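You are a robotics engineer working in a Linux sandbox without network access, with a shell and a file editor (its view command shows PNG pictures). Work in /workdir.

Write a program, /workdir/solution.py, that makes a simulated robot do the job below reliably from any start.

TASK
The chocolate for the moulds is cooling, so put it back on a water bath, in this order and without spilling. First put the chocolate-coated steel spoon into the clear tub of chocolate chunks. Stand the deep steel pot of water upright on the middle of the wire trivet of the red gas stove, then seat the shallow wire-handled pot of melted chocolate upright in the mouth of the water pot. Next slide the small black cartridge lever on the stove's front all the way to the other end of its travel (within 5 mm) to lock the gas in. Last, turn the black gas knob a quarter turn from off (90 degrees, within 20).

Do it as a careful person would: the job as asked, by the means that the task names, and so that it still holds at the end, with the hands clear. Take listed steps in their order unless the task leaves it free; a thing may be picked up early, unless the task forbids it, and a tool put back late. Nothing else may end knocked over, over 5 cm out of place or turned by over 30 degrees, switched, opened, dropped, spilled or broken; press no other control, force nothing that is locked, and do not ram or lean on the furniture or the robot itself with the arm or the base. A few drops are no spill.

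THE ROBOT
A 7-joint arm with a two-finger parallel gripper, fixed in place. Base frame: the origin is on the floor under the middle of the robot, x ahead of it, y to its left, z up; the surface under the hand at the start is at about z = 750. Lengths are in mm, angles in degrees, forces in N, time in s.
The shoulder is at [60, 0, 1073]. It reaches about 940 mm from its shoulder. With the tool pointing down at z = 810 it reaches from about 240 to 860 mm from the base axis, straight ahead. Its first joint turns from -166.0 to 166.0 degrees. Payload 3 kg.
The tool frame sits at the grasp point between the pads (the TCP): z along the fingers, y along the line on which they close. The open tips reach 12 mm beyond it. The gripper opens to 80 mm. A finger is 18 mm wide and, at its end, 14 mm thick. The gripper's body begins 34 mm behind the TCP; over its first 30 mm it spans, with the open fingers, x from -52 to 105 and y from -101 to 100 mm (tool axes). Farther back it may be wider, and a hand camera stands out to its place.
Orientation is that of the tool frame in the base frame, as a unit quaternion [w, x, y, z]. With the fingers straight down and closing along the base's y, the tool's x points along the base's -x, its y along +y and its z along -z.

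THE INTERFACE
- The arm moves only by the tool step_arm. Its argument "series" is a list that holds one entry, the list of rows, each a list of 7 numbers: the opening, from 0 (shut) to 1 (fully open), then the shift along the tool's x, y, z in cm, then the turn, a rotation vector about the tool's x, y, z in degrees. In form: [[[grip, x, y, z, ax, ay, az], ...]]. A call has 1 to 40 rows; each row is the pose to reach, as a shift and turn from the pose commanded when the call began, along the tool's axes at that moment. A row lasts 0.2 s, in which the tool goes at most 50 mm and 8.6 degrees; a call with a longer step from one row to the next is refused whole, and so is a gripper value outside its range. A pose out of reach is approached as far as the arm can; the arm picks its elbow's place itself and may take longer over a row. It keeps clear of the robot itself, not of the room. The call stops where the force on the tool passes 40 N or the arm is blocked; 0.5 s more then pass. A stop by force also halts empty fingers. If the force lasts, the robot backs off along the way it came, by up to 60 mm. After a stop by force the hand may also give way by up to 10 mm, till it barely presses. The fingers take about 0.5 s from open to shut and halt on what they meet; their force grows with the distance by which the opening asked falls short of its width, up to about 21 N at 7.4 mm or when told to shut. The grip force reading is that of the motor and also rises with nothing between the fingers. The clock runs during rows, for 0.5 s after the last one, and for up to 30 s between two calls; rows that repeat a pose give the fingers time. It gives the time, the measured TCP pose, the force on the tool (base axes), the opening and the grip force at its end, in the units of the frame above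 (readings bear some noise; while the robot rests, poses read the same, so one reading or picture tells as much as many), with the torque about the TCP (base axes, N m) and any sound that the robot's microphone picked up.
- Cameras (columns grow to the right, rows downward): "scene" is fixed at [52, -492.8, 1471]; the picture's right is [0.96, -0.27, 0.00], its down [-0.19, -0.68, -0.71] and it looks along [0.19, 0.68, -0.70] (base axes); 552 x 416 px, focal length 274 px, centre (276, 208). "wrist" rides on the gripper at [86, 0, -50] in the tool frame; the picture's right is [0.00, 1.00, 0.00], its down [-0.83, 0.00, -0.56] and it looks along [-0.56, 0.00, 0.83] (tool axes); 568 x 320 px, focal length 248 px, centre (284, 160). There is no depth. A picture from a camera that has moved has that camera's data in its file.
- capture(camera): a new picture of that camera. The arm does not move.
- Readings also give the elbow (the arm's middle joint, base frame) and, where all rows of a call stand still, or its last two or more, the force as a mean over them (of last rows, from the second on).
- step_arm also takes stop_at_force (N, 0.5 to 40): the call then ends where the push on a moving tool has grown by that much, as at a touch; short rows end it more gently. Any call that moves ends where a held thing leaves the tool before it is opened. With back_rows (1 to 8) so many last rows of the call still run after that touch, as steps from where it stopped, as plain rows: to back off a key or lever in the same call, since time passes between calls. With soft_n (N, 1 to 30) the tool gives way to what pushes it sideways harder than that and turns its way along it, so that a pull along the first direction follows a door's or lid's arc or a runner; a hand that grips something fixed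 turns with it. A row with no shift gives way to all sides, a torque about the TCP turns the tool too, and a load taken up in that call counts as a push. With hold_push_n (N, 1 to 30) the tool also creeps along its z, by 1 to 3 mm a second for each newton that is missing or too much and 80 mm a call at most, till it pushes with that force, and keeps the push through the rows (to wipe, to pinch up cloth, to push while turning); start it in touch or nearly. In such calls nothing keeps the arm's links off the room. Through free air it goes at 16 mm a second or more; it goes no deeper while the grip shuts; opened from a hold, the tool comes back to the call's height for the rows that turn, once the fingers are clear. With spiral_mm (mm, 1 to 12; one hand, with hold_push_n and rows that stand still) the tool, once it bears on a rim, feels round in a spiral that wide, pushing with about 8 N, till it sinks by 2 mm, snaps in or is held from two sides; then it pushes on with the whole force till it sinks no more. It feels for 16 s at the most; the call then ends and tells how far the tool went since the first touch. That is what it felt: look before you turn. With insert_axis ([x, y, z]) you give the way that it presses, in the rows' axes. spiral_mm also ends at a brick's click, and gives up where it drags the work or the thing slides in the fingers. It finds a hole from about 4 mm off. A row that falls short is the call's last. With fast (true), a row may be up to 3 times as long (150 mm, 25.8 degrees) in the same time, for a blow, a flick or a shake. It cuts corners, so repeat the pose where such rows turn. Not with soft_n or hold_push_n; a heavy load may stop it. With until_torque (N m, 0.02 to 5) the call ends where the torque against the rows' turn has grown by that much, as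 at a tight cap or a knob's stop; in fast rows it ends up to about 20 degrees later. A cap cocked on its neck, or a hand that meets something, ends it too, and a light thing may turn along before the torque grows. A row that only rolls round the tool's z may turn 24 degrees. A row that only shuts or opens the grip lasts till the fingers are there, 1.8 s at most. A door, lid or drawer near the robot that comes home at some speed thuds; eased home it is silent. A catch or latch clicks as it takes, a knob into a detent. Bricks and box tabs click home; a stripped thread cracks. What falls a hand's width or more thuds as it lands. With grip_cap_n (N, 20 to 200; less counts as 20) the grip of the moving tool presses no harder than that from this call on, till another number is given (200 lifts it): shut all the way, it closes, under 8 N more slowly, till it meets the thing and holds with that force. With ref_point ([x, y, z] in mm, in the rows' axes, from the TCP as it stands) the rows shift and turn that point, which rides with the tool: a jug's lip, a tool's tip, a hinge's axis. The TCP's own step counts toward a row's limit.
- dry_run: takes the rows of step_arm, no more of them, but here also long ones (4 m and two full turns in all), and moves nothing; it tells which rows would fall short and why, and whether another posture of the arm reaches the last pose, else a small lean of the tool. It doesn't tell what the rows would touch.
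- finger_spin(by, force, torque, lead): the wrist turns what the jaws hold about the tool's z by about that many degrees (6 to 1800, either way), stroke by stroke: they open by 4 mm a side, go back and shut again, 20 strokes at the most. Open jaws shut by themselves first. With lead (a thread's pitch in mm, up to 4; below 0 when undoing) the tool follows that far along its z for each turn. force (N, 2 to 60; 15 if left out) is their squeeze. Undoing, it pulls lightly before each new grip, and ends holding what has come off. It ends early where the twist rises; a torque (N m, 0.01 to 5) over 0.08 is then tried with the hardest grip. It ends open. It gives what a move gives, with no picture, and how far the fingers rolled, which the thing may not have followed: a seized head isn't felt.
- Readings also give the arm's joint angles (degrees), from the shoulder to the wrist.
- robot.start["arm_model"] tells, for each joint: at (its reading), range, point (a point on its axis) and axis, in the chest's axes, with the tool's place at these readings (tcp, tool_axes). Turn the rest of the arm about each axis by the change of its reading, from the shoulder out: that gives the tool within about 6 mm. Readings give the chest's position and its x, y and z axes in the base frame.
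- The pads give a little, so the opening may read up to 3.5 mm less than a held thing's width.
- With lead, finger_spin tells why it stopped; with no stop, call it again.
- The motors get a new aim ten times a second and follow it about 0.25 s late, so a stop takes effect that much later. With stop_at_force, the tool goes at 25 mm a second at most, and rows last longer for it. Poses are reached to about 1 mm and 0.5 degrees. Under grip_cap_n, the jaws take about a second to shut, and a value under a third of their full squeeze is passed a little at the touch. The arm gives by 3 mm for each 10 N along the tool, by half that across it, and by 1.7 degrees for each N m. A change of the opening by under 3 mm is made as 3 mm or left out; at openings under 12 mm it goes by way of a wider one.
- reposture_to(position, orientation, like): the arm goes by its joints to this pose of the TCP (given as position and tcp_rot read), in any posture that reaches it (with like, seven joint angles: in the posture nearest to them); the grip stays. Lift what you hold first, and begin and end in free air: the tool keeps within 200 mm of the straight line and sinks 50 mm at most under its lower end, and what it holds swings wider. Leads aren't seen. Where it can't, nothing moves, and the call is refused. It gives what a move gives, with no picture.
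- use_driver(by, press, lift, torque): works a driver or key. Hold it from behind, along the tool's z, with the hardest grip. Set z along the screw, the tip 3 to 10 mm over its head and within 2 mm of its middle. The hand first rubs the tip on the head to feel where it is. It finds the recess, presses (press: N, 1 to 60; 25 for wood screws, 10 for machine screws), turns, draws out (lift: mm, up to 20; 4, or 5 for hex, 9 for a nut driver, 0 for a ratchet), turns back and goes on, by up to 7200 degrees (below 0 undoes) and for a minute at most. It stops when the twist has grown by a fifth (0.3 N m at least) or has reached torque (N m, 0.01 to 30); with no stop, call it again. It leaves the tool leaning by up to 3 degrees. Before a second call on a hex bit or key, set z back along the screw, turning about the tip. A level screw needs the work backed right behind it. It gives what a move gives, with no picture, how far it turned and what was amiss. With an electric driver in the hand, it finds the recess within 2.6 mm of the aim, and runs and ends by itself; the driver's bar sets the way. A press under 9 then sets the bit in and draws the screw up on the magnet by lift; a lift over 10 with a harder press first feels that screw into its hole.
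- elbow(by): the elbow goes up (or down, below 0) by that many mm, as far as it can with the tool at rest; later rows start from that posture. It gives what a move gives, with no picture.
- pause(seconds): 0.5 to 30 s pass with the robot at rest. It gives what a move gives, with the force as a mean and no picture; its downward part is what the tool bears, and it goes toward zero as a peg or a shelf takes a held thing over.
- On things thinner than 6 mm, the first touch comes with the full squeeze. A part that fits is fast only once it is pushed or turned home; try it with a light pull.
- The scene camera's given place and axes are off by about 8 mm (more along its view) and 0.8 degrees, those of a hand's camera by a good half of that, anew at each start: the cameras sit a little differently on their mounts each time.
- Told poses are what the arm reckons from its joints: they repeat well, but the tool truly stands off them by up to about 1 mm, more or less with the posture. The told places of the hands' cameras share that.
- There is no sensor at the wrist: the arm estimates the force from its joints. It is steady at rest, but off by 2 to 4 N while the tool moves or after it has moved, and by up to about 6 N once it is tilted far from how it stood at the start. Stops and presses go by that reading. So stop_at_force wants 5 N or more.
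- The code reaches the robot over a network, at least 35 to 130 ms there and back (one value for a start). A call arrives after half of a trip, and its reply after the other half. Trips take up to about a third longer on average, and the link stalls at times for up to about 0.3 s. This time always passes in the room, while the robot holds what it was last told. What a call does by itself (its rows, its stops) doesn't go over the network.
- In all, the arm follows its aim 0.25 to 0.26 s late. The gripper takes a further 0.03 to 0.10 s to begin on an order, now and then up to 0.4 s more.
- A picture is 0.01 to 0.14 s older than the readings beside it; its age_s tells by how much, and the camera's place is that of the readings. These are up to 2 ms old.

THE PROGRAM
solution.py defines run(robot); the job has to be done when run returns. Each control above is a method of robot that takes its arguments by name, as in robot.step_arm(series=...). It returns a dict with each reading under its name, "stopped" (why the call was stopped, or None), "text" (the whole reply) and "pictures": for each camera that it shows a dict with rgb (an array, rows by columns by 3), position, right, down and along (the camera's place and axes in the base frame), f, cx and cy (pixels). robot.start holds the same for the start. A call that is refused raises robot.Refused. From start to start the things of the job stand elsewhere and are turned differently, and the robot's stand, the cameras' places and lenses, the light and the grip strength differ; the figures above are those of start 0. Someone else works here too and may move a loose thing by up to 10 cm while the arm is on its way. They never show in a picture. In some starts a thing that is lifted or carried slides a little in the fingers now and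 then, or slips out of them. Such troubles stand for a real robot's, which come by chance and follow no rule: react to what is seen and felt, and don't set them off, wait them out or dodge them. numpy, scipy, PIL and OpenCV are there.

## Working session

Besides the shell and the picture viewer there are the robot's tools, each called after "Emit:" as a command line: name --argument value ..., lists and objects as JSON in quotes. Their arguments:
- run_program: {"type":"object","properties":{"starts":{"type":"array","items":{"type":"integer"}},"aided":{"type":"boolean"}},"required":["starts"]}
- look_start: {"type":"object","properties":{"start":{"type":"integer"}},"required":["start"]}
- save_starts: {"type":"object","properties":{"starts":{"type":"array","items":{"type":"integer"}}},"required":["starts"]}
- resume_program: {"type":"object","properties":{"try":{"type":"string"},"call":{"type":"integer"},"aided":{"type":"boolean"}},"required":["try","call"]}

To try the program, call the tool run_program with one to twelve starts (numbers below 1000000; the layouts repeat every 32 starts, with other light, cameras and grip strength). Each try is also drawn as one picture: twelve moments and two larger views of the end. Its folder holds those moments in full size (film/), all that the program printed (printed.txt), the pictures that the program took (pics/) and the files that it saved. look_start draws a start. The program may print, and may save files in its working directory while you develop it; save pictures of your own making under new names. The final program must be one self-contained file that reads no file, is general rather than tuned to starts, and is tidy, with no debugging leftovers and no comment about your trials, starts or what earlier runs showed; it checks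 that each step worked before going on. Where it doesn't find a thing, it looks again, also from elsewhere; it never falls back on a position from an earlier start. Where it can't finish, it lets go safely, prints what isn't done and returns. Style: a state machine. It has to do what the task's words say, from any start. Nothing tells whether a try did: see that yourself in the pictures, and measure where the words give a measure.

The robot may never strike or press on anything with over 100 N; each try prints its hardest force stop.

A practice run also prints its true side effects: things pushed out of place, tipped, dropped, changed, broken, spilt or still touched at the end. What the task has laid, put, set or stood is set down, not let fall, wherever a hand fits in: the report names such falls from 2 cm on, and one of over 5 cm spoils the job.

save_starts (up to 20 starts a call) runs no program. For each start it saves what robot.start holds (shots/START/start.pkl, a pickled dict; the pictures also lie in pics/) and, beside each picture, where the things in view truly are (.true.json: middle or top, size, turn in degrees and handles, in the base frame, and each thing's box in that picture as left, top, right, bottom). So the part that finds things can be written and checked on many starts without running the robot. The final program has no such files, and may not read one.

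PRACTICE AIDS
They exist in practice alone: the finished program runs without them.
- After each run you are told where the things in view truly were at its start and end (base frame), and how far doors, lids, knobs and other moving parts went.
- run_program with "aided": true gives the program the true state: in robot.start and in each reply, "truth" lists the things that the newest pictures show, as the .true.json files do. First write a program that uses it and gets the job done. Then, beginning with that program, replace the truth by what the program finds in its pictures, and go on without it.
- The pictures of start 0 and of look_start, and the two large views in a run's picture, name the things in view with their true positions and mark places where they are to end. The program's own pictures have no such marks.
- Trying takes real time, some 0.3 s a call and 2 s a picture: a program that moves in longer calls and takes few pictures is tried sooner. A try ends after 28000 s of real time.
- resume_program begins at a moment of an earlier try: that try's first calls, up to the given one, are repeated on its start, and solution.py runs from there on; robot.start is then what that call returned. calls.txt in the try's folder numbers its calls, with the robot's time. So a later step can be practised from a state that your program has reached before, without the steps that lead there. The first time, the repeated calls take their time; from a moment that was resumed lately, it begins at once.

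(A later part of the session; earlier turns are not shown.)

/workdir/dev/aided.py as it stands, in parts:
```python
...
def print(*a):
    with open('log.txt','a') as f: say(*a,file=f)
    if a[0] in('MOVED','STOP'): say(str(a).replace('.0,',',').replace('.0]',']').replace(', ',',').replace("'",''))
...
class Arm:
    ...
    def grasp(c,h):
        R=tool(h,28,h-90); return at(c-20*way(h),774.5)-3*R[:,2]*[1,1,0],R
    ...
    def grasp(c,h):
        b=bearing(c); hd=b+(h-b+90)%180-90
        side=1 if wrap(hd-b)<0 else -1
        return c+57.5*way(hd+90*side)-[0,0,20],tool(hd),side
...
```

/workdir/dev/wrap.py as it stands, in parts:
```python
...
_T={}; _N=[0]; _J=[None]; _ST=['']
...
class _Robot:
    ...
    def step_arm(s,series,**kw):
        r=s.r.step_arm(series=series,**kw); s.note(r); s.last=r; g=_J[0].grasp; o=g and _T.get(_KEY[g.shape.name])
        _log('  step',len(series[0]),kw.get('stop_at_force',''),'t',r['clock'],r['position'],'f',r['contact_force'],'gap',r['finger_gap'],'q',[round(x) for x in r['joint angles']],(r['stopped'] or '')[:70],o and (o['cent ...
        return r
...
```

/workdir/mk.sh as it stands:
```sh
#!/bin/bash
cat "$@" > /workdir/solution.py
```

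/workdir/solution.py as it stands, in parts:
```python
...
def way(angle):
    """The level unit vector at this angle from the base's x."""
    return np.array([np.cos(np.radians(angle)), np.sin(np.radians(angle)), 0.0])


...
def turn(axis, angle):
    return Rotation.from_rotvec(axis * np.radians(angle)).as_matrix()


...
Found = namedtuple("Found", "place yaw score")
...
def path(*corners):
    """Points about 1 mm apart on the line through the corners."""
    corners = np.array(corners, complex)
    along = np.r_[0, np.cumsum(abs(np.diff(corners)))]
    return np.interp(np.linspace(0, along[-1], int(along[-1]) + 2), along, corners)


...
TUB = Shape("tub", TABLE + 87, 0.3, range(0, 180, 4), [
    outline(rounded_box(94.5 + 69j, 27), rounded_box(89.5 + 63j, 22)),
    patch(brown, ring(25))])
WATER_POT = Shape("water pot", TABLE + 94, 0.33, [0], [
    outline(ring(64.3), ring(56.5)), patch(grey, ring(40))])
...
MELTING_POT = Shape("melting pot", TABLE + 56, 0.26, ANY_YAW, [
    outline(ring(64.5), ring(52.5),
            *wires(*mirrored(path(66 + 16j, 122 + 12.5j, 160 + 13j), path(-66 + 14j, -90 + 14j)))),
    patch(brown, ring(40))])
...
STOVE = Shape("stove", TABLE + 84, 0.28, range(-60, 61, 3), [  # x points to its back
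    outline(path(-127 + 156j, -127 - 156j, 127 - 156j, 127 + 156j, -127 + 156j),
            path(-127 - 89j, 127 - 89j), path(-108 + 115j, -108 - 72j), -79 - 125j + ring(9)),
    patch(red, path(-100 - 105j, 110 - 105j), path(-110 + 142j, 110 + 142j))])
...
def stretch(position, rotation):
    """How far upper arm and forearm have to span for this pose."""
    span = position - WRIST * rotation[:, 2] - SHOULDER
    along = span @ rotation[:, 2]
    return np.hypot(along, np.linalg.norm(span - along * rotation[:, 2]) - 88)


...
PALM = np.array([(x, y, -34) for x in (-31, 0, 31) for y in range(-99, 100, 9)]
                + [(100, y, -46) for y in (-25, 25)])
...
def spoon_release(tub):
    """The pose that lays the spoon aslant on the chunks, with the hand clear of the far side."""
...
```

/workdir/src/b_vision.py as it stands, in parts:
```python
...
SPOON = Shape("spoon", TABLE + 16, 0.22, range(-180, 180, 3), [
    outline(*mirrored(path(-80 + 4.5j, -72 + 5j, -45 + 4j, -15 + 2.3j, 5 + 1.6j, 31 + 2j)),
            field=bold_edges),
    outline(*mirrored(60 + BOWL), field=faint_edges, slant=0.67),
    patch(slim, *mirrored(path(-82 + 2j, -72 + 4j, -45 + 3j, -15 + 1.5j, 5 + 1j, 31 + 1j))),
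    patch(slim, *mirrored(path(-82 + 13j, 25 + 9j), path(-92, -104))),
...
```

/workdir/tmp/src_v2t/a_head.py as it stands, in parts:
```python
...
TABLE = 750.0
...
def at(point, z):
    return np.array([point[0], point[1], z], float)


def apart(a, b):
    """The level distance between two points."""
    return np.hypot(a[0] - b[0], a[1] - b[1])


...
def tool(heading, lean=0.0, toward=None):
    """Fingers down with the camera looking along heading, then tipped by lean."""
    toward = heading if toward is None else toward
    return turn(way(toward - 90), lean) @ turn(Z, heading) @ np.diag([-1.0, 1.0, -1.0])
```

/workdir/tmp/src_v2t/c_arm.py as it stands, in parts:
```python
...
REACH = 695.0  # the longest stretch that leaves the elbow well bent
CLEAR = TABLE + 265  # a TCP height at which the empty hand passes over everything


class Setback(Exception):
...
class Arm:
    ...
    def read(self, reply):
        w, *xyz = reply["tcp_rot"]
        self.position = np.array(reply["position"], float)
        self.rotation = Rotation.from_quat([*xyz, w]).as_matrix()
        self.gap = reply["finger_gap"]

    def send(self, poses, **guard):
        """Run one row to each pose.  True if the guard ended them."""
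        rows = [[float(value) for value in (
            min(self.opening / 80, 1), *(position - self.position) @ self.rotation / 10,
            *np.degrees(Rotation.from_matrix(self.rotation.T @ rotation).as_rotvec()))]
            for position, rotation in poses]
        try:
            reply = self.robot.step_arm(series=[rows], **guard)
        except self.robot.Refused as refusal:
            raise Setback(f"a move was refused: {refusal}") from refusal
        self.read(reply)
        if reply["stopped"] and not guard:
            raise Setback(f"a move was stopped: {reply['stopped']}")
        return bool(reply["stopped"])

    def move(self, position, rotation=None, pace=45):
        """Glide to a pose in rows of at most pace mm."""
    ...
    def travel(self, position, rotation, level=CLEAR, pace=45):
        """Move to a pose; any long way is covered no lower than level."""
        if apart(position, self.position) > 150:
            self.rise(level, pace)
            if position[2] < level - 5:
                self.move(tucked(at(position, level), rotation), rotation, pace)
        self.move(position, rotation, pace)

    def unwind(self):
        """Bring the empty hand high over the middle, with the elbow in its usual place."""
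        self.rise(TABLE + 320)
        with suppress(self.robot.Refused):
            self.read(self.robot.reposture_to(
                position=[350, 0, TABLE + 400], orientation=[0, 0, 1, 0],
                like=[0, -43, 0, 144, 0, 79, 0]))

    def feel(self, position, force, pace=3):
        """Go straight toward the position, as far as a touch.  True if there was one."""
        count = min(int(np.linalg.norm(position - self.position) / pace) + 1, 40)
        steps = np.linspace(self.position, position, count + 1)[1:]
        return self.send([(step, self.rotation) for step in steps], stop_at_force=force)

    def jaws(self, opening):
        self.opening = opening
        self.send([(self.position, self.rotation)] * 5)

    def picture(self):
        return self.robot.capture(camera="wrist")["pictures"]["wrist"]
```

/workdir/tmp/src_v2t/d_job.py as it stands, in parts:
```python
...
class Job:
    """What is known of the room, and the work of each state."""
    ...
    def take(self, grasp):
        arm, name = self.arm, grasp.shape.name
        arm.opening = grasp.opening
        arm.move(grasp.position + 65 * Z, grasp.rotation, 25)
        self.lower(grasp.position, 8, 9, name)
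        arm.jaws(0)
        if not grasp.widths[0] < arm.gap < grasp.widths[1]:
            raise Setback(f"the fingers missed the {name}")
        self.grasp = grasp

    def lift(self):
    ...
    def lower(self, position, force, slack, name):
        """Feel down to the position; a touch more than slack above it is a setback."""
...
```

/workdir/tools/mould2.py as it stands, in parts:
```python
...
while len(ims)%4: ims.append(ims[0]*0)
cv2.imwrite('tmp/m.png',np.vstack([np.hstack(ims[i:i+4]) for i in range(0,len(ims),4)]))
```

```bash
cd /workdir && for s in 4101 4202; do cat runs/038_start$s/trials.txt; grep -v "^  pic\|repo" runs/038_start$s/log.txt | sed 's/ q \[[^]]*\]//' | cut -c1-150 | tail -n 42; done; tail -n 3 runs/038_start4000/trials.txt
```

```text
2 26 1.2 200 42.2 | 0 0 1 91 0 1 | 2.2 2.2 60 784.0 61 798.0
  step 22  t 6.1 [628.6,99.1,1014.9] f [1.5,-1.4,-0.2] gap 26.2  
  step 5  t 7.7 [627.9,98.6,899.8] f [0.6,-1.5,0.8] gap 26.2  
  step 4  t 9.1 [617,100.3,796.9] f [2.2,-2,0.1] gap 26.2  
  step 9 8 t 11.5 [628,101.3,774.4] f [1.2,-2.1,0.3] gap 26.2  
MOVED dessert spoon [628,99,764] -89.0 -> [625,99,784] -86.0
  step 4  t 13.0 [628,101.4,790.3] f [1.1,-0.3,-1.2] gap 2.2  
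MOVED dessert spoon [625,99,784] -86.0 -> [625,99,798] -86.0
  step 4  t 14.4 [628,101.4,804.4] f [0.5,-2,-1.9] gap 2.2  
MOVED dessert spoon [625,99,798] -86.0 -> [626,98,828] -86.0
  step 3  t 15.6 [628.4,100.4,834.7] f [1.1,-2,-0.2] gap 2.2  
MOVED dessert spoon [626,98,828] -86.0 -> [626,98,798] -86.0
  step 3  t 16.8 [628.7,100.9,804.6] f [1.1,-1.6,-0.3] gap 2.2  
  step 2  t 17.7 [628.7,101.4,804.4] f [1.2,-2.5,-0.7] gap 2.2  
MOVED dessert spoon [626,99,798] -88.0 -> [628,99,780] -88.0
  step 3  t 18.9 [630.6,101.1,786.5] f [0.8,-0.5,-0.7] gap 2.2  
  step 3 6 t 20.1 [630.8,101.6,778.5] f [0.7,-1.2,-0.8] gap 2.2  
MOVED dessert spoon [628,99,772] -88.0 -> [662,99,761] -118.0
  step 5  t 21.8 [630.8,101.7,778.5] f [0.7,-1.2,-0.5] gap 22.1  
  step 4  t 23.3 [619.6,102.1,801.2] f [0.6,-1.8,-1] gap 22.1  
  step 5  t 24.9 [619.6,102.1,800.3] f [0.6,-1.4,-0.8] gap 26.2  
5 26 1.2 200 40.8 | 0 0 1 91 0 1 | 2.0 2.0 61 784.0 61 799.0
2 9 1.2 200 40.6 | 15 0 3 110 0 2 | 2.0 2.0 65 782.0 65 796.0
  step 22  t 6.8 [678.5,-151,1014] f [-1.9,-0.8,1.2] gap 26.5  
  step 4  t 8.2 [678.2,-150.5,900.1] f [-1.6,-0.8,1.3] gap 26.5  
  step 4  t 9.8 [669.7,-150,796.8] f [-0.1,-1.8,1.2] gap 26.5  
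  step 9 8 t 12.2 [681.3,-147.8,774.4] f [-1.1,0.1,2.6] gap 26.5  
MOVED dessert spoon [678,-151,764] -89.0 -> [679,-152,784] -85.0
  step 4  t 13.8 [681,-148.1,789.8] f [1.1,-1.2,-0.6] gap 2.0  
MOVED dessert spoon [679,-152,784] -85.0 -> [679,-153,799] -85.0
  step 4  t 15.2 [681.4,-149.5,804.8] f [0.8,-0.7,-1.1] gap 2.0  
MOVED dessert spoon [679,-153,799] -85.0 -> [679,-152,829] -85.0
  step 3  t 16.4 [681.3,-148.5,834.6] f [-0.5,-0.8,0] gap 2.0  
MOVED dessert spoon [679,-152,829] -85.0 -> [680,-153,799] -85.0
  step 3  t 17.7 [682.2,-149.1,805.2] f [0.5,-1.2,1.4] gap 2.0  
  step 2  t 18.8 [681.4,-149.3,804.6] f [0.4,-2,-0.6] gap 2.0  
MOVED dessert spoon [679,-152,799] -89.0 -> [678,-151,781] -89.0
  step 3  t 20.0 [680.6,-148.3,786.7] f [0.5,-0.1,1.8] gap 2.0  
  step 3 6 t 21.2 [680.2,-148.5,778.3] f [-0.4,-1,2] gap 2.0  
MOVED dessert spoon [678,-152,773] -89.0 -> [693,-151,763] -70.0
  step 5  t 23.0 [680.2,-148.4,778.4] f [-0.4,-1,2.3] gap 22.1  
  step 4  t 24.4 [668.9,-147.3,800.3] f [-0.2,-1.4,0.4] gap 22.1  
  step 5  t 26.1 [669,-147.3,800.3] f [-0.1,-1.4,0.4] gap 26.2  
  step 6  t 27.9 [681.5,-153.5,797] f [-1.7,0.8,0.6] gap 26.2  
  step 9 8 t 30.3 [693.1,-149.2,775.5] f [-2.7,0,7] gap 26.2  
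  step 1  t 31.3 [692.6,-149.2,775.3] f [-1,0.1,6.4] gap 8.2  
MOVED dessert spoon [696,-150,763] -68.0 -> [693,-152,782] -67.0
  step 4  t 32.9 [693.1,-149,789.8] f [0.8,-0.3,1] gap 2.0  
MOVED dessert spoon [693,-152,782] -67.0 -> [692,-151,796] -67.0
  step 4  t 34.3 [692.1,-148.6,804.3] f [-0.4,-0.9,1] gap 2.0  
MOVED dessert spoon [692,-151,796] -67.0 -> [692,-151,826] -67.0
  step 3  t 35.5 [692.5,-148.5,834.6] f [-0.9,-0.8,0.9] gap 2.0  
MOVED dessert spoon [692,-151,826] -67.0 -> [693,-152,796] -67.0
  step 3  t 36.8 [692.7,-149.2,804.7] f [0,-0.2,1] gap 2.0  
  step 6  t 38.6 [693,-150.1,804.6] f [-0.5,-0.3,0.6] gap 2.0  
MOVED dessert spoon [692,-152,796] -89.0 -> [678,-151,778] -90.0
  step 4  t 40.0 [678.9,-148.4,785.8] f [-1,-0.3,1.5] gap 2.0  
  step 3 6 t 41.4 [678.9,-149.3,780.4] f [-0.9,-0.6,3.9] gap 2.0  
MOVED dessert spoon [678,-151,772] -89.0 -> [656,-157,777] -105.0
  step 5  t 43.2 [678.9,-149.2,779.1] f [-0.6,0.1,1.3] gap 22.1  
MOVED dessert spoon [656,-157,777] -105.0 -> [645,-157,799] -105.0
  step 4  t 44.6 [667.2,-149.4,801.2] f [-0.8,-0.7,1] gap 22.1  
  step 5  t 46.2 [667.4,-148.5,801] f [-0.7,-0.3,1.2] gap 26.2  
5 26 1.2 200 27.2 | -2 -1 17 95 0 17 | 2.7 2.7 60 783.0 60 798.0
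2 26 1.2 200 26.8 | 10 -6 3 103 0 3 | 4.5 4.5 15 780.0 16 795.0
5 26 1.2 200 27.2 | 5 -7 2 98 0 2 | 2.7 2.7 59 782.0 60 797.0
```

```bash
cd /workdir && tail -n 6 runs/036_start4606/log.txt | cut -c1-220; ls runs | awk -F'start' '{ if ($2%32==30 || $2%32==23 || $2%32==31) print $0, $2%32 }'; ls runs/036_start4606/film
```

```text
    match spoon 2 reach 130 [632,98,766] 93.0 0.37
    match spoon 2 reach 8 [630,98,766] 92.0 0.38
  step 15  t 64.9 [630.2,102.6,889.2] f [-0.9,1,-1] gap 80.0 q [2,22,12,118,-28,47,-58]  
  pic 12
    match spoon 1 reach 45 [626,98,766] 90.5 0.36
  step 11  t 67.9 [596,100.4,835.1] f [-0.5,0,-1.6] gap 25.6 q [25,25,-23,133,-74,-6,-10] stopped in row 11: the force on the tool passed its limit at 40 N (the 
013_start1119 31
013_start311 23
022_start3006 30
023_start3007 31
029_start4606 30
029_start5111 23
030_start5919 31
033_start4606 30
033_start5111 23
034_start4606 30
034_start5111 23
036_start4606 30
00_0s.png
01_7s.png
02_7s.png
03_14s.png
04_38s.png
05_44s.png
06_44s.png
07_51s.png
08_56s.png
09_65s.png
10_65s.png
11_68s.png
```

View /workdir/runs/036_start4606/film.png

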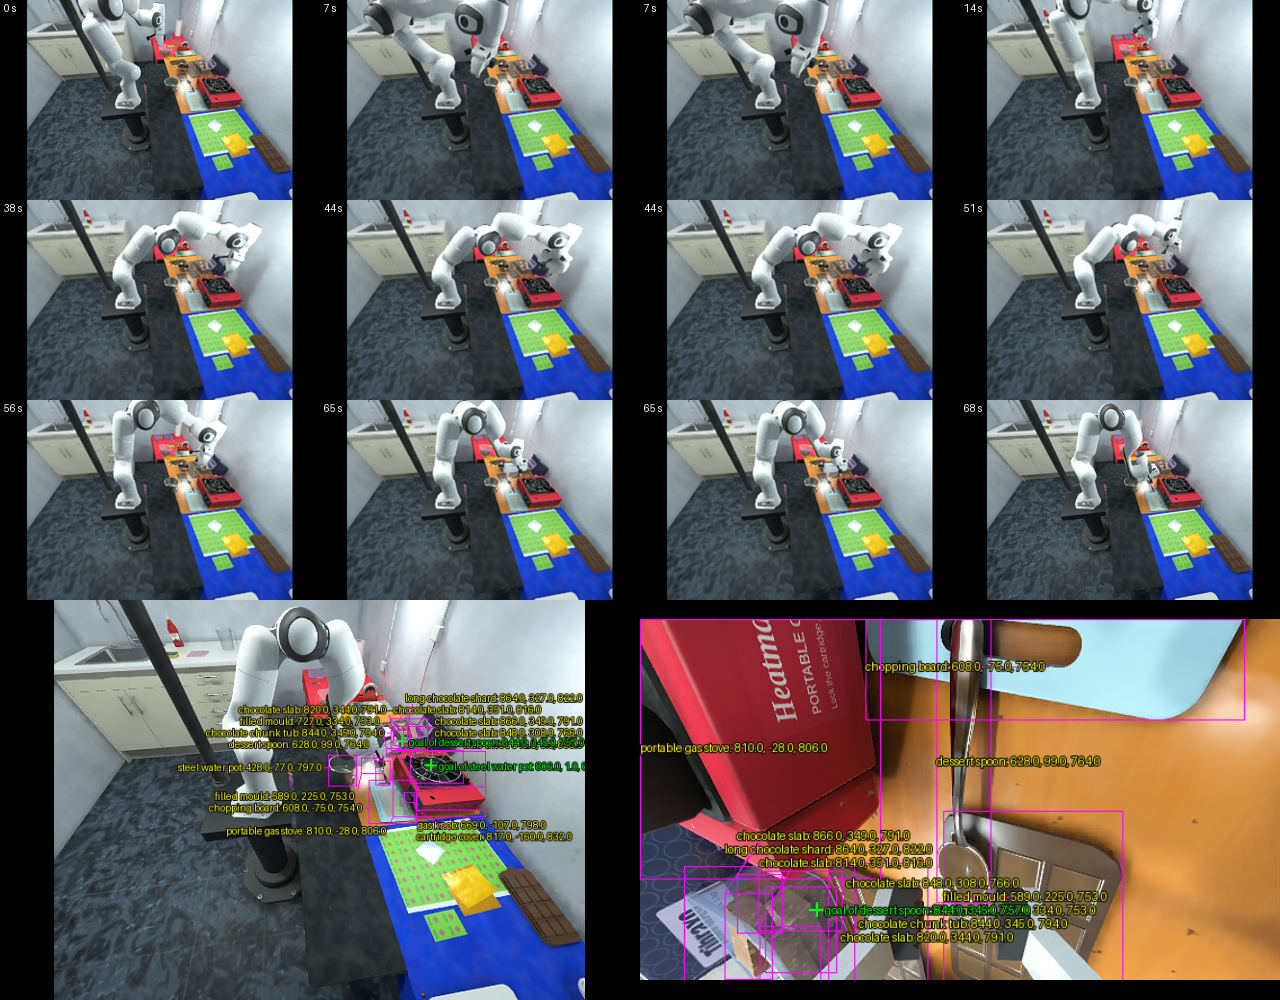

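```bash
cd /workdir && cat tools/spoonerr.py; ./mk.sh src/*.py; timeout 550 python3 tools/spoonerr.py 2>&1 | tail -30
```

```text
import sys,glob,re,pickle,os; sys.path[:0]=['.','tools']
import numpy as np, solution as S, pics, cv2
def mounts(d):
    m=S.Mount.__new__(S.Mount); m.__dict__=pickle.load(open(d+'/mount.pkl','rb')); return m
E_={4000,4202,4404,4505,5010,5111,5313,5414,5515,5717,5818,6222,6323}
out=[]
for d in sorted(glob.glob('runs/029_*')+glob.glob('runs/030_*')):
    P=pics.load(d); m=mounts(d); V=[S.View(p,80,m) for p in P[1:6]]
    t=S.match(V,S.TRIVET,S.at(600*S.X,S.TRIVET.height),650,[0],2.0).place
    tx,ty=806+50*round((t[0]-806)/50),1+50*round((t[1]-1)/50)
    true=np.array([tx-178,ty+98,766.])
    p=[p for p in P if p['name'] in('037','039')][-1]
    f=S.refine([S.View(p,80,m)],S.SPOON,S.Found(true,91.,0),20)
    e=f.place-true
    out.append((round(float((e+60*(S.way(f.yaw)-S.way(91)))[0]),1),d[-4:],e[:2].round(1).tolist(),f.yaw,'EMPTY' if int(d[-4:]) in E_ else 'full'))
for o in sorted(out): print(*o)
-1.6 6323 [0.0, -2.0] 92.5 EMPTY
-1.0 4101 [-2.0, -2.0] 90.0 full
-1.0 4202 [0.0, -2.0] 92.0 EMPTY
-1.0 4303 [-2.0, -2.0] 90.0 full
-1.0 4404 [-2.0, 0.0] 90.0 EMPTY
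-1.0 4505 [-2.0, -4.0] 90.0 EMPTY
-1.0 4707 [0.0, -2.0] 92.0 full
-1.0 4808 [-2.0, 0.0] 90.0 full
-1.0 4909 [-2.0, -4.0] 90.0 full
-1.0 5111 [-2.0, -4.0] 90.0 EMPTY
-1.0 5313 [-2.0, -2.0] 90.0 EMPTY
-1.0 5414 [0.0, 0.0] 92.0 EMPTY
-1.0 5616 [-2.0, -2.0] 90.0 full
-1.0 5717 [0.0, -2.0] 92.0 EMPTY
-1.0 5818 [0.0, -2.0] 92.0 EMPTY
-0.4 5010 [-2.0, -4.0] 89.5 EMPTY
1.0 4000 [0.0, -2.0] 90.0 EMPTY
1.0 4606 [0.0, -2.0] 90.0 full
1.0 5212 [0.0, 0.0] 90.0 full
1.0 5515 [0.0, -2.0] 90.0 EMPTY
1.0 5919 [0.0, -2.0] 90.0 full
1.0 6020 [0.0, -4.0] 90.0 full
1.0 6121 [0.0, 0.0] 90.0 full
1.0 6222 [0.0, -2.0] 90.0 EMPTY
```

```bash
cd /workdir && sed -i "s/'gap',r\['finger_gap'\],'q'/'gap',r['finger_gap'],r['gripper_force'],'knob',_T.get('gas knob',{}).get('now'),'q'/" dev/wrap.py && ./mk.sh tmp/solution_v2.py dev/wrap.py
```

```text
(no output)
```

Emit:
run_program --starts '[5717]' --aided true

```text
start 5717: the program ran to its end; ended at 275 s after 142 calls; force stops 0; side effects: none; picture: runs/039_start5717/film.png
truly, at the start (base frame, mm): dessert spoon middle [628.0, 99.0, 764.0], turned -89.0 degrees; chocolate chunk tub middle [844.0, 345.0, 794.0], turned -85.0 degrees; steel water pot middle [362.0, -250.0, 797.0], turned -96.0 degrees; stove trivet top [806.0, 1.0, 865.0], turned -90.0 degrees; melting pot middle [589.0, 392.0, 784.0], turned -100.0 degrees; cartridge lever middle [669.0, -163.0, 818.0], slid to 0.0 (shut 0.0, open 34.0); gas knob middle [669.0, -107.0, 798.0], turned to 0.0 degrees (shut 0.0, open 170.0); chopping board middle [608.0, -75.0, 754.0], turned -93.0 degrees; wire trivet middle [812.0, 9.0, 853.0], turned -90.0 degrees; portable gas stove middle [810.0, -28.0, 806.0], turned -91.0 degrees; cartridge cover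 middle [817.0, -160.0, 832.0], turned to -0.0 degrees (shut 0.0, open 100.0); filled mould middle [589.0, 225.0, 753.0], turned 2.0 degrees; gas cartridge middle [824.0, -150.0, 802.0], turned -91.0 degrees
truly, at the end (base frame, mm): dessert spoon middle [839.0, 348.0, 825.0], turned -96.0 degrees; chocolate chunk tub middle [844.0, 345.0, 794.0], turned -85.0 degrees; steel water pot middle [807.0, -15.0, 912.0], turned 174.0 degrees; stove trivet top [806.0, 1.0, 865.0], turned -90.0 degrees; melting pot middle [777.0, 24.0, 946.0], turned -120.0 degrees; cartridge lever middle [669.0, -163.0, 784.0], slid to 34.0 (shut 0.0, open 34.0); gas knob middle [669.0, -107.0, 798.0], turned to 90.2 degrees (shut 0.0, open 170.0); chopping board middle [608.0, -75.0, 754.0], turned -93.0 degrees; cartridge cover middle [816.0, -160.0, 832.0], turned to -0.0 degrees (shut 0.0, open 100.0); foil wrapper middle [668.0, -327.0, 751.0], its own corners [[619.0, -319.0, 751.0], [647.0, -372.0, 751.0], [717.0, -335.0, 750.0], [689.0, -282.0, 751.0]], 100% lying open; wire trivet middle [812.0, 9.0, 853.0], turned -90.0 degrees; foil wrapper middle [671.0, -333.0, 751.0], its own corners [[621.0, -337.0, 751.0], [660.0, -382.0, 751.0], [721.0, -330.0, 751.0], [681.0, -284.0, 751.0]], 100% lying open; foil wrapper middle [674.0, -335.0, 751.0], its own corners [[624.0, -333.0, 751.0], [658.0, -382.0, 751.0], [724.0, -338.0, 751.0], [690.0, -288.0, 751.0]], 100% lying open; portable gas stove middle [810.0, -28.0, 806.0], turned -91.0 degrees; gas cartridge middle [824.0, -150.0, 803.0], turned 89.0 degrees; label sheet middle [703.0, -366.0, 750.0], its own corners [[501.0, -222.0, 750.0], [507.0, -519.0, 751.0], [905.0, -510.0, 750.0], [899.0, -214.0, 750.0]], 100% lying open
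truly, parts that move: cartridge lever slides from 0 (shut) to 34 (open) mm: 0 at the start, 0 to 34 on the way, 34 at the end; gas knob turns from 0 (shut) to 170 (open) degrees: 0 at the start, 0 to 90.2 on the way, 90.2 at the end; cartridge cover turns from 0 (shut) to 100 (open) degrees: -0 at the start, -0 to -0 on the way, -0 at the end
Done.
```

```bash
cd /workdir && grep -A40 "== turn_knob" runs/039_start5717/log.txt | sed 's/ q \[[^]]*\]//' | cut -c1-170 | head -40; grep "step 5  " runs/039_start5717/log.txt | sed 's/ q \[[^]]*\]//' | awk '$9<45' | cut -c1-130
```

```text
== turn_knob
  step 2  t 257.8 [607,-133.4,856] f [0.3,-0.8,-1.3] gap 80.0 0.0 knob 0.0  
  pic 46
    match control panel 1 reach 12 [678.1,-107.1,799.5] 0.0 0.72
  step 7  t 260.0 [651.9,-91,837.7] f [0.5,0.9,-0.6] gap 56.1 0.1 knob 0.0  
  step 13 15 t 263.5 [651.5,-86.6,801.4] f [-1,-2.5,0.5] gap 56.5 1.2 knob 74.4  
  step 7  t 265.5 [650.6,-105.3,799.4] f [0.9,-0.3,-0.3] gap 56.1 0.0 knob 74.5  
  step 5  t 267.6 [651,-106.8,799.4] f [2,-3.7,0.2] gap 8.8 31.2 knob 90.2  
  step 5  t 269.4 [650.8,-105.3,799.3] f [0.6,0.1,1.5] gap 39.9 0.0 knob 90.2  
  step 6  t 271.2 [618.3,-105.9,838.8] f [1.6,0.2,-0.7] gap 39.9 0.1 knob 90.2  
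  step 2  t 272.3 [607.6,-133.7,855.4] f [0,-0.5,1.2] gap 79.8 0.1 knob 90.2  
  pic 47
    match control panel 1 reach 12 [678.1,-107.1,799.5] 0.0 0.69
== withdraw
  step 7  t 274.5 [507.4,-131.1,1004.3] f [0.9,1.4,-0.3] gap 79.8 0.1 knob 90.2  
  step 5  t 73.2 [624.8,77.6,775] f [0.9,0,-0.1] gap 1.9 31.2 knob 0.0  
  step 5  t 91.6 [834.9,327.4,850.3] f [-0.2,-0.6,3.9] gap 13.2 0.1 knob 0.0  ([840,348,825],-96,13)
  step 5  t 126.7 [339.1,-306,814.8] f [-1.6,-0.3,2.7] gap 5.0 31.1 knob 0.0  
  step 5  t 165.2 [755,2.5,934.7] f [0.2,-0.8,1.5] gap 43.9 0.1 knob 0.0  ([807,-15,912],174,0)
  step 5  t 200.1 [547,398.9,804.4] f [0.2,0.2,1.3] gap 35.7 31.0 knob 0.0  
  step 5  t 246.4 [607.7,-133.3,856.6] f [0.7,-0.9,1.3] gap 0.0 24.4 knob 0.0  
  step 5  t 255.6 [652.8,-162.3,847.6] f [-0.3,0,-0.2] gap 0.0 24.0 knob 0.0  
  step 5  t 267.6 [651,-106.8,799.4] f [2,-3.7,0.2] gap 8.8 31.2 knob 90.2  
  step 5  t 269.4 [650.8,-105.3,799.3] f [0.6,0.1,1.5] gap 39.9 0.0 knob 90.2  
```

```bash
cd /workdir && ./mk.sh src/*.py && grep -h -B3 "step 5  .*gap 1[34]\.[0-9] .*(\[" runs/02[0-8]_*/log.txt runs/039*/log.txt | grep " 5 t " | sed 's/ q \[[^]]*\]//' | cut -c1-200 | head -24; cat > tmp/t33.py <<'EOF'
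import sys; sys.path[:0]=['.']
from solution import *
far=Found(np.array([2000.,0,0]),0,0)
for tx,ty in ((844,345),(894,295),(894,95),(844,45),(844,395)):
    tub=Found(np.array([tx,ty,TUB.height]),95.,1); seen={STOVE:far,TUB:tub,WATER_POT:far,MELTING_POT:far}
    p,R=spoon_release(tub); h=95-28
    def r(p,R):
        pts=p+PALM@R.T; l=(pts-tub.place)@turn(Z,95); return np.c_[abs(l[:,:2])-(95,69),l[:,2]].max(1).min()
    print(tx,ty,(p-tub.place).round(1),'lean',np.degrees(np.arccos(-R[2,2])).round(1),'stretch',stretch(p+20*Z,R).round(),'room old',r(p,R).round(1),'new',r(p+22*way(h),R).round(1),'stretch',stretch(p+22*way(h)+20*Z,R).round())
EOF
python3 tmp/t33.py
```

```text
  step 16 5 t 81.3 [883.4,77.3,847] f [-1.8,1,2.2] gap 1.7 stopped in row 16: the force on the tool changed by as much as was ask ([889,99,839],-103,62)
  step 16 5 t 78.6 [835.1,279.3,846.9] f [-0.7,1,-0.5] gap 1.3 stopped in row 16: the force on the tool changed by as much as was ask ([840,301,840],-103,62)
  step 16 5 t 79.1 [833.2,226.5,846.7] f [2.9,-0.1,1.3] gap 1.8 stopped in row 16: the force on the tool changed by as much as was ask ([838,250,840],-103,62)
  step 16 5 t 82.9 [834.9,27.4,846.6] f [1.7,-0.2,0.8] gap 1.4 stopped in row 16: the force on the tool changed by as much as was ask ([840,50,840],-103,62)
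  step 16 5 t 78.3 [832.6,326.9,846.6] f [-2,-0.1,-0.3] gap 1.6 stopped in row 16: the force on the tool changed by as much as was ask ([837,350,841],-103,63)
  step 16 5 t 154.4 [834.2,325.5,846.7] f [-1.6,1.5,-1.6] gap 1.6 stopped in row 16: the force on the tool changed by as much as was ask ([839,351,839],-101,62)
  step 16 5 t 159.5 [835.7,228.6,847.2] f [0.1,-0.5,1.8] gap 1.8 stopped in row 16: the force on the tool changed by as much as was ask ([839,248,842],-103,62)
  step 16 5 t 152.9 [832.6,377.8,847.4] f [-3.5,-0.2,-0.3] gap 1.6 stopped in row 16: the force on the tool changed by as much as was ask ([839,401,844],-101,54)
  step 16 5 t 164.8 [884.1,277.5,848.9] f [2.7,2.2,3.3] gap 1.2 stopped in row 16: the force on the tool changed by as much as was ask ([890,303,845],-102,55)
  step 16 5 t 154.2 [832.7,326.4,846.1] f [0.3,1,2.4] gap 1.6 stopped in row 16: the force on the tool changed by as much as was ask ([837,343,838],-102,64)
  step 16 5 t 83.7 [834.7,28.8,846.4] f [-0.7,0.5,-0.3] gap 1.7 stopped in row 16: the force on the tool changed by as much as was ask ([839,47,839],-106,62)
  step 16 5 t 83.0 [834.9,27.6,846.8] f [-1.2,0,0.8] gap 1.4 stopped in row 16: the force on the tool changed by as much as was ask ([839,50,841],-102,63)
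  step 16 5 t 78.5 [832.2,226.7,846.6] f [2.5,0.8,2.2] gap 1.9 stopped in row 16: the force on the tool changed by as much as was ask ([836,247,840],-104,62)
  step 16 5 t 83.1 [882.7,77.5,845.6] f [1.1,0.6,1.6] gap 1.6  ([888,100,841],-103,62)
  step 16 5 t 89.8 [834.4,326.9,847.9] f [-0.2,-1,0.7] gap 1.5 30.8 knob 0.0 stopped in row 16: the force on the tool changed by as much as was ask ([839,350,841],-104,63)
844 345 [-10.4 -17.8  11. ] lean 28.0 stretch 693.0 room old 5.6 new 2.3 stretch 710.0
894 295 [-10.4 -17.8  11. ] lean 37.8 stretch 691.0 room old -0.8 new -6.2 stretch 707.0
894 95 [-10.4 -17.8  11. ] lean 28.0 stretch 665.0 room old 5.6 new 2.3 stretch 676.0
844 45 [-10.4 -17.8  11. ] lean 28.0 stretch 610.0 room old 5.6 new 2.3 stretch 620.0
844 395 [-10.4 -17.8  11. ] lean 35.3 stretch 693.0 room old 2.3 new -2.8 stretch 711.0
```

```bash
cd /workdir && python3 - <<'EOF'
import cv2,glob,pickle,numpy as np
ims=[]
for d in ('037_start4000','037_start4101','037_start4404','038_start4000','038_start4101','038_start4202'):
    im=cv2.imread(f'runs/{d}/film.png'); h,w=im.shape[:2]
    c=im[620:980,640:1280].copy(); cv2.putText(c,d,(5,20),0,.6,(0,0,255),2); ims.append(cv2.resize(c,None,fx=.8,fy=.8,interpolation=cv2.INTER_AREA))
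cv2.imwrite('tmp/m.png',np.vstack([np.hstack(ims[:3]),np.hstack(ims[3:])]))
EOF
```

```text
(no output)
```

View /workdir/tmp/m.png

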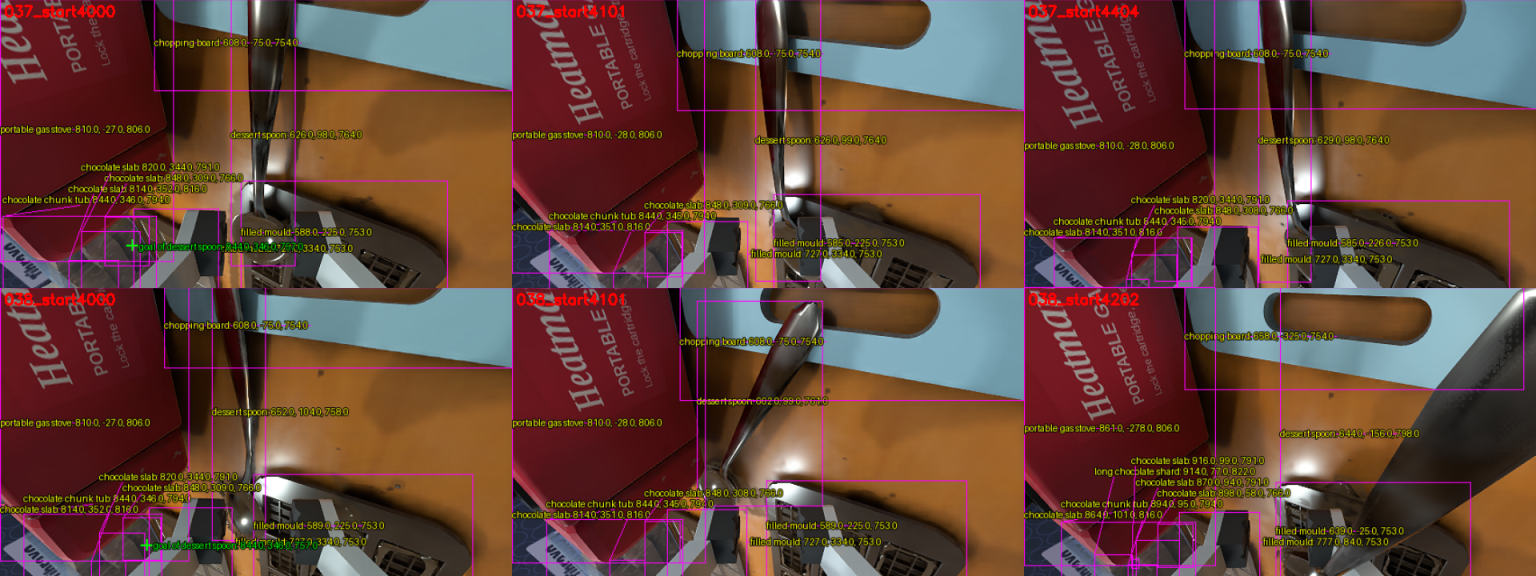

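```bash
cd /workdir && cat > dev/e13.py <<'EOF'

def run(robot):
    job=Job(_Robot(robot)); _J[0]=job; _ST[0]='lay'; arm=job.arm
    arm.unwind()
    tr=np.array(_T['dessert spoon']['centre']); rng=np.random.default_rng(int(abs(robot.start['position'][0])*10))
    sp=lambda:(np.array(_T['dessert spoon']['centre']),_T['dessert spoon']['yaw'],_T['dessert spoon']['tilt'])
    def mo():
        m=[t for t in arm.robot.last['truth'] if t['name']=='filled mould' and apart(t['centre'],tr+[-39,126,0])<40]
        return m and f"m{m[0]['tilt']}:{m[0]['foot_top_z'][1]-750:.0f}:{m[0]['centre'][0]-tr[0]+39:.0f}"
    bowl=lambda:round((sp()[0]+60*way(sp()[1]+180)-tr-60*way(91))[0])
    arm.opening=26; arm.travel(at(tr,900),tool(91,28,1)); job.mount=None; arm.picture()
    out=open('trials.txt','w')
    for n in range(N):
      try:
        p,yaw,t0=sp(); yaw+=180; b0=bowl()
        if apart(p,tr)>25 or abs(yaw-91)>25 or t0>40: print('lost',n,sp()); break
        p=at(p,766)-2*way(yaw)
        along,shift,spin,cap=draw(rng,n)
        rot=tool(yaw,28,yaw-90)
        pos=at(p+along*way(yaw)-3*rot[:,2],774.5)
        arm.opening=26
        arm.move(pos+30*Z,rot); t=arm.feel(pos,8)
        if shift:
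            arm.opening=8; arm.send([(arm.position,arm.rotation)]*2,grip_cap_n=20)
            pos=pos-shift*way(yaw-90); rot=turn(Z,spin)@rot
            arm.move(pos,rot,pace=3*5 if 0 else 12)
        t1=sp()[2]; b1=bowl(); m1=mo(); f1=arm.robot.last['contact_force']
        arm.opening=0; q=arm.position; arm.send([(q,arm.rotation)]*2,grip_cap_n=cap); s1=sp(); gap=arm.gap; m2=mo(); f2=arm.robot.last['contact_force'][2]
        arm.move(pos+30*Z,pace=6); s2=sp()
        print(along,shift,spin,cap,'| start',b0,t0,round(yaw),int(t),'| caged',b1,t1,m1,'| shut',gap,s1[2],m2,f2,'| up',arm.gap,s2[2],s2[0][2],file=out,flush=True)
        if arm.gap<.5: arm.jaws(26); continue
        rot=turn(Z,91-(s2[1]+180))@rot; arm.move(arm.position,rot)
        c=sp()[0]; back=at(arm.position+tr-c+(0 if s2[2]>40 else -1)*X,774.5)
        arm.move(back+12*Z,rot,pace=10); arm.send([(arm.position,arm.rotation)],grip_cap_n=20); arm.feel(back+(4 if s2[2]>40 else 1)*Z,6); arm.jaws(22); arm.move(arm.position-15*rot[:,2],pace=12); arm.jaws(26)
      except Setback as e: print(n,e); arm.jaws(26); arm.move(arm.position-25*rot[:,2],pace=12)
EOF
cat > tmp/par.py <<'EOF'

N=18
def draw(r,n): return [(-20,14,16,20),(-20,0,0,20),(-20,8,12,20),(-20,0,0,200),(-20,4,16,20),(2,0,0,20)][n%6]
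EOF
./mk.sh src/*.py dev/wrap.py tmp/par.py dev/e13.py
```

```text
(no output)
```

Emit:
run_program --starts '[4000,4202]' --aided true

```text
start 4000: the program ran to its end; ended at 360 s after 222 calls; force stops 0; side effects: something was spilt; picture: runs/040_start4000/film.png
truly, at the start (base frame, mm): dessert spoon middle [628.0, 99.0, 764.0], turned -89.0 degrees; chocolate chunk tub middle [844.0, 346.0, 794.0], turned -84.0 degrees; steel water pot middle [349.0, -246.0, 797.0], turned 167.0 degrees; stove trivet top [806.0, 1.0, 865.0], turned -90.0 degrees; melting pot middle [588.0, 393.0, 784.0], turned -100.0 degrees; water bath top [353.0, -228.0, 790.0], turned -171.0 degrees; cartridge lever middle [669.0, -163.0, 818.0], slid to 0.0 (shut 0.0, open 34.0); gas knob middle [669.0, -107.0, 798.0], turned to 0.0 degrees (shut 0.0, open 170.0); filled mould middle [589.0, 225.0, 753.0], turned 2.0 degrees
truly, at the end (base frame, mm): dessert spoon middle [619.0, 98.0, 761.0], turned -82.0 degrees; chocolate chunk tub middle [844.0, 346.0, 794.0], turned -84.0 degrees; steel water pot middle [349.0, -246.0, 797.0], turned 167.0 degrees; stove trivet top [806.0, 1.0, 865.0], turned -90.0 degrees; melting pot middle [588.0, 393.0, 784.0], turned -100.0 degrees; water bath top [353.0, -228.0, 790.0], turned -171.0 degrees; gas knob middle [669.0, -107.0, 798.0], turned to 0.0 degrees (shut 0.0, open 170.0); filled mould middle [545.0, 228.0, 753.0], turned -18.0 degrees; chopping board middle [608.0, -74.0, 754.0], turned -93.0 degrees; portable gas stove middle [810.0, -27.0, 806.0], turned -91.0 degrees; wire trivet middle [812.0, 9.0, 853.0], turned -90.0 degrees; filled mould middle [727.0, 334.0, 753.0], turned 4.0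 degrees; chocolate slab middle [814.0, 352.0, 816.0], turned -85.0 degrees; chocolate slab middle [848.0, 309.0, 766.0], turned -84.0 degrees; chocolate slab middle [820.0, 344.0, 791.0], turned -85.0 degrees; cartridge cover middle [817.0, -160.0, 832.0], turned to -0.0 degrees (shut 0.0, open 100.0)
truly, parts that move: cartridge lever slides from 0 (shut) to 34 (open) mm: 0 at the start, 0 to 0 on the way, 0 at the end; gas knob turns from 0 (shut) to 170 (open) degrees: 0 at the start, 0 to 0 on the way, 0 at the end; cartridge cover turns from 0 (shut) to 100 (open) degrees: -0 at the start, -0 to -0 on the way, -0 at the end

start 4202: the program ran to its end; ended at 374 s after 220 calls; force stops 0; side effects: spilled 6 ml or g; mould was pushed out of place; something was spilt; picture: runs/040_start4202/film.png
truly, at the start (base frame, mm): dessert spoon middle [678.0, -151.0, 764.0], turned -89.0 degrees; chocolate chunk tub middle [894.0, 95.0, 794.0], turned -85.0 degrees; steel water pot middle [303.0, -172.0, 797.0], turned -4.0 degrees; stove trivet top [856.0, -249.0, 865.0], turned -90.0 degrees; melting pot middle [639.0, 142.0, 784.0], turned -100.0 degrees; gas knob middle [719.0, -357.0, 798.0], turned to 0.0 degrees (shut 0.0, open 170.0)
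truly, at the end (base frame, mm): dessert spoon middle [672.0, -151.0, 761.0], turned -86.0 degrees; chocolate chunk tub middle [894.0, 95.0, 794.0], turned -85.0 degrees; steel water pot middle [303.0, -172.0, 797.0], turned -4.0 degrees; melting pot middle [639.0, 142.0, 784.0], turned -100.0 degrees; filled mould middle [584.0, -23.0, 753.0], turned -23.0 degrees; chopping board middle [658.0, -325.0, 754.0], turned -93.0 degrees; portable gas stove middle [860.0, -278.0, 806.0], turned -91.0 degrees; wire trivet middle [862.0, -241.0, 853.0], turned -90.0 degrees; filled mould middle [777.0, 84.0, 753.0], turned 4.0 degrees; chocolate slab middle [864.0, 101.0, 816.0], turned -85.0 degrees; chocolate slab middle [898.0, 58.0, 766.0], turned -85.0 degrees; chocolate slab middle [870.0, 94.0, 791.0], turned -85.0 degrees; cartridge cover middle [866.0, -410.0, 832.0], turned to -0.0 degrees (shut 0.0, open 100.0); long chocolate shard middle [914.0, 77.0, 822.0], turned -82.0 degrees; chocolate slab middle [889.0, 129.0, 766.0], turned -85.0 degrees; chocolate wedge middle [885.0, 145.0, 815.0], turned -85.0 degrees
truly, parts that move: gas knob turns from 0 (shut) to 170 (open) degrees: 0 at the start, 0 to 0 on the way, 0 at the end; cartridge cover turns from 0 (shut) to 100 (open) degrees: -0 at the start, -0 to -0 on the way, -0 at the end
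```

```bash
cd /workdir && cat runs/040_*/trials.txt | sort -s -k1,1n -k2,2n -k4,4n
```

```text
-20 0 0 20 | start -8 0 98 0 | caged -8 0 m0:7:-14 | shut 2.1 62 m0:7:-14 0.9 | up 2.1 62 799.0
-20 0 0 20 | start -8 0 95 0 | caged -8 0 m0:7:-17 | shut 2.1 62 m0:7:-17 2.5 | up 2.1 62 797.0
-20 0 0 20 | start -9 3 100 0 | caged -9 3 [] | shut 1.8 63 [] 4.0 | up 1.8 62 794.0
-20 0 0 20 | start -8 8 97 0 | caged -7 9 m0:7:-2 | shut 1.7 61 m0:7:-3 2.0 | up 1.7 61 797.0
-20 0 0 20 | start -4 9 96 0 | caged -4 9 m0:7:-23 | shut 1.4 62 m0:7:-26 5.0 | up 1.4 62 792.0
-20 0 0 20 | start -8 5 99 0 | caged -8 5 [] | shut 1.4 63 [] 6.5 | up 1.4 63 792.0
-20 0 0 200 | start -9 0 99 0 | caged -9 0 m0:7:-15 | shut 1.8 62 m0:7:-15 2.6 | up 1.8 62 799.0
-20 0 0 200 | start -10 0 98 0 | caged -10 0 m0:7:-17 | shut 1.8 63 m0:7:-17 1.7 | up 1.8 63 801.0
-20 0 0 200 | start -8 3 94 0 | caged -8 3 [] | shut 1.5 62 [] 5.5 | up 1.5 62 794.0
-20 0 0 200 | start -9 9 101 0 | caged -9 9 m0:7:-5 | shut 1.4 61 m0:7:-6 3.9 | up 1.4 61 798.0
-20 0 0 200 | start -2 5 92 0 | caged -2 5 [] | shut 1.4 62 [] 3.1 | up 1.4 62 795.0
-20 0 0 200 | start -10 3 98 0 | caged -10 3 [] | shut 1.4 62 [] 3.8 | up 1.4 62 795.0
-20 4 16 20 | start -7 0 98 0 | caged -35 13 m0:7:-15 | shut 2.1 62 m0:7:-16 -0.1 | up 2.1 62 797.0
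-20 4 16 20 | start -9 0 99 0 | caged -33 15 m0:7:-17 | shut 2.1 62 m0:7:-18 2.9 | up 2.1 62 797.0
-20 4 16 20 | start -9 5 97 0 | caged -33 11 [] | shut 2.1 61 [] 0.1 | up 2.1 62 796.0
-20 4 16 20 | start -7 1 96 0 | caged -33 6 m0:7:-6 | shut 2.0 62 m0:7:-6 0.2 | up 2.0 63 799.0
-20 4 16 20 | start -11 5 99 0 | caged -30 16 [] | shut 2.0 62 [] 3.0 | up 2.0 62 795.0
-20 4 16 20 | start -10 3 97 0 | caged -31 6 [] | shut 2.0 62 [] 0.6 | up 2.0 62 797.0
-20 8 12 20 | start -8 0 99 0 | caged -33 13 m0:7:-14 | shut 2.1 61 m0:7:-15 0.3 | up 2.1 62 800.0
-20 8 12 20 | start -7 0 96 0 | caged -30 24 m0:7:-17 | shut 2.1 62 m0:7:-17 2.1 | up 2.1 62 797.0
-20 8 12 20 | start -10 5 100 0 | caged -27 11 [] | shut 2.1 45 [] 8.1 | up 1.8 57 791.0
-20 8 12 20 | start -8 5 99 0 | caged -48 31 m0:7:-5 | shut 1.7 62 m0:7:-5 0.3 | up 1.7 62 800.0
-20 8 12 20 | start -7 6 93 0 | caged -29 23 [] | shut 2.0 63 [] 3.0 | up 2.0 63 795.0
-20 8 12 20 | start -11 4 98 0 | caged -34 12 [] | shut 1.7 63 [] 5.8 | up 1.7 63 792.0
-20 14 16 20 | start 0 1 91 0 | caged -46 26 m0:7:-14 | shut 2.1 60 m0:7:-14 3.7 | up 2.1 61 798.0
-20 14 16 20 | start -8 0 94 0 | caged -41 17 m0:7:-16 | shut 2.1 61 m0:7:-17 2.6 | up 2.1 61 798.0
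-20 14 16 20 | start 1 24 88 0 | caged -42 25 [] | shut 2.1 62 [] -0.6 | up 2.1 62 798.0
-20 14 16 20 | start 0 1 91 0 | caged -40 19 m0:7:0 | shut 2.0 63 m0:7:-2 0.8 | up 2.0 63 796.0
-20 14 16 20 | start -8 6 99 0 | caged -49 49 m0:7:-23 | shut 2.0 62 m0:7:-23 3.2 | up 2.0 62 797.0
-20 14 16 20 | start -9 3 94 0 | caged -44 14 [] | shut 2.0 63 [] 1.6 | up 2.0 63 796.0
2 0 0 20 | start -10 0 98 0 | caged -10 0 m0:7:-16 | shut 3.0 54 m0:7:-16 4.8 | up 2.7 59 797.0
2 0 0 20 | start 1 27 93 0 | caged 1 27 m0:7:-18 | shut 3.0 48 m0:7:-18 5.1 | up 2.4 62 793.0
2 0 0 20 | start -8 3 98 0 | caged -8 3 [] | shut 4.2 20 [] 1.1 | up 4.2 21 793.0
2 0 0 20 | start -8 9 97 0 | caged -8 9 m0:7:-6 | shut 4.4 20 m0:7:-6 3.4 | up 2.7 60 797.0
2 0 0 20 | start -11 6 97 0 | caged -10 4 [] | shut 3.4 38 [] 2.9 | up 2.4 62 793.0
2 0 0 20 | start -4 3 95 0 | caged -5 3 [] | shut 2.4 61 [] 4.7 | up 2.4 62 791.0
```

```bash
cd /workdir && python3 - <<'EOF'
def sub(f,a,b):
    s=open(f).read(); assert s.count(a)==1,(f,a,s.count(a)); open(f,'w').write(s.replace(a,b))
f='src/c_arm.py'
sub(f,'''CLEAR = TABLE + 265  # a TCP height at which the empty hand passes over everything
''','''CLEAR = TABLE + 265  # a TCP height at which the empty hand passes over everything
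SOFT, FIRM = 20, 200  # caps on the grip force
''')
sub(f,'''    def send(self, poses, **guard):
        """Run one row to each pose.  True if the guard ended them."""
''','''    def send(self, poses, **options):
        """Run one row to each pose.  True if they ended at a touch that was asked for."""
''')
sub(f,"series=[rows], **guard)","series=[rows], **options)")
sub(f,'''if reply["stopped"] and not guard:''','''if reply["stopped"] and "stop_at_force" not in options:''')
sub(f,'''    def picture(self):''','''    def grip(self, cap, rises=(0, 0, 0, 0, 0)):
        """Shut the fingers with at most this force, and go on through these heights."""
        self.opening = 0
        self.send([(self.position + rise * Z, self.rotation) for rise in rises], grip_cap_n=cap)

    def picture(self):''')
f='src/d_job.py'
sub(f,'''        self.lower(grasp.position, 8, 9, name)
        arm.jaws(0)
''','''        self.lower(grasp.position, 8, 9, name)
        if grasp.shape is SPOON:  # it rolls in the pinch, and must not press on what is under it
            arm.grip(SOFT, (0, 4, 10, 16))
        else:
            arm.grip(FIRM)
''')
sub(f,'''        arm.jaws(0)
        arm.jaws(40)
''','''        arm.grip(SOFT)
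        arm.jaws(40)
''')
EOF
./mk.sh src/*.py dev/wrap.py
```

```text
(no output)
```

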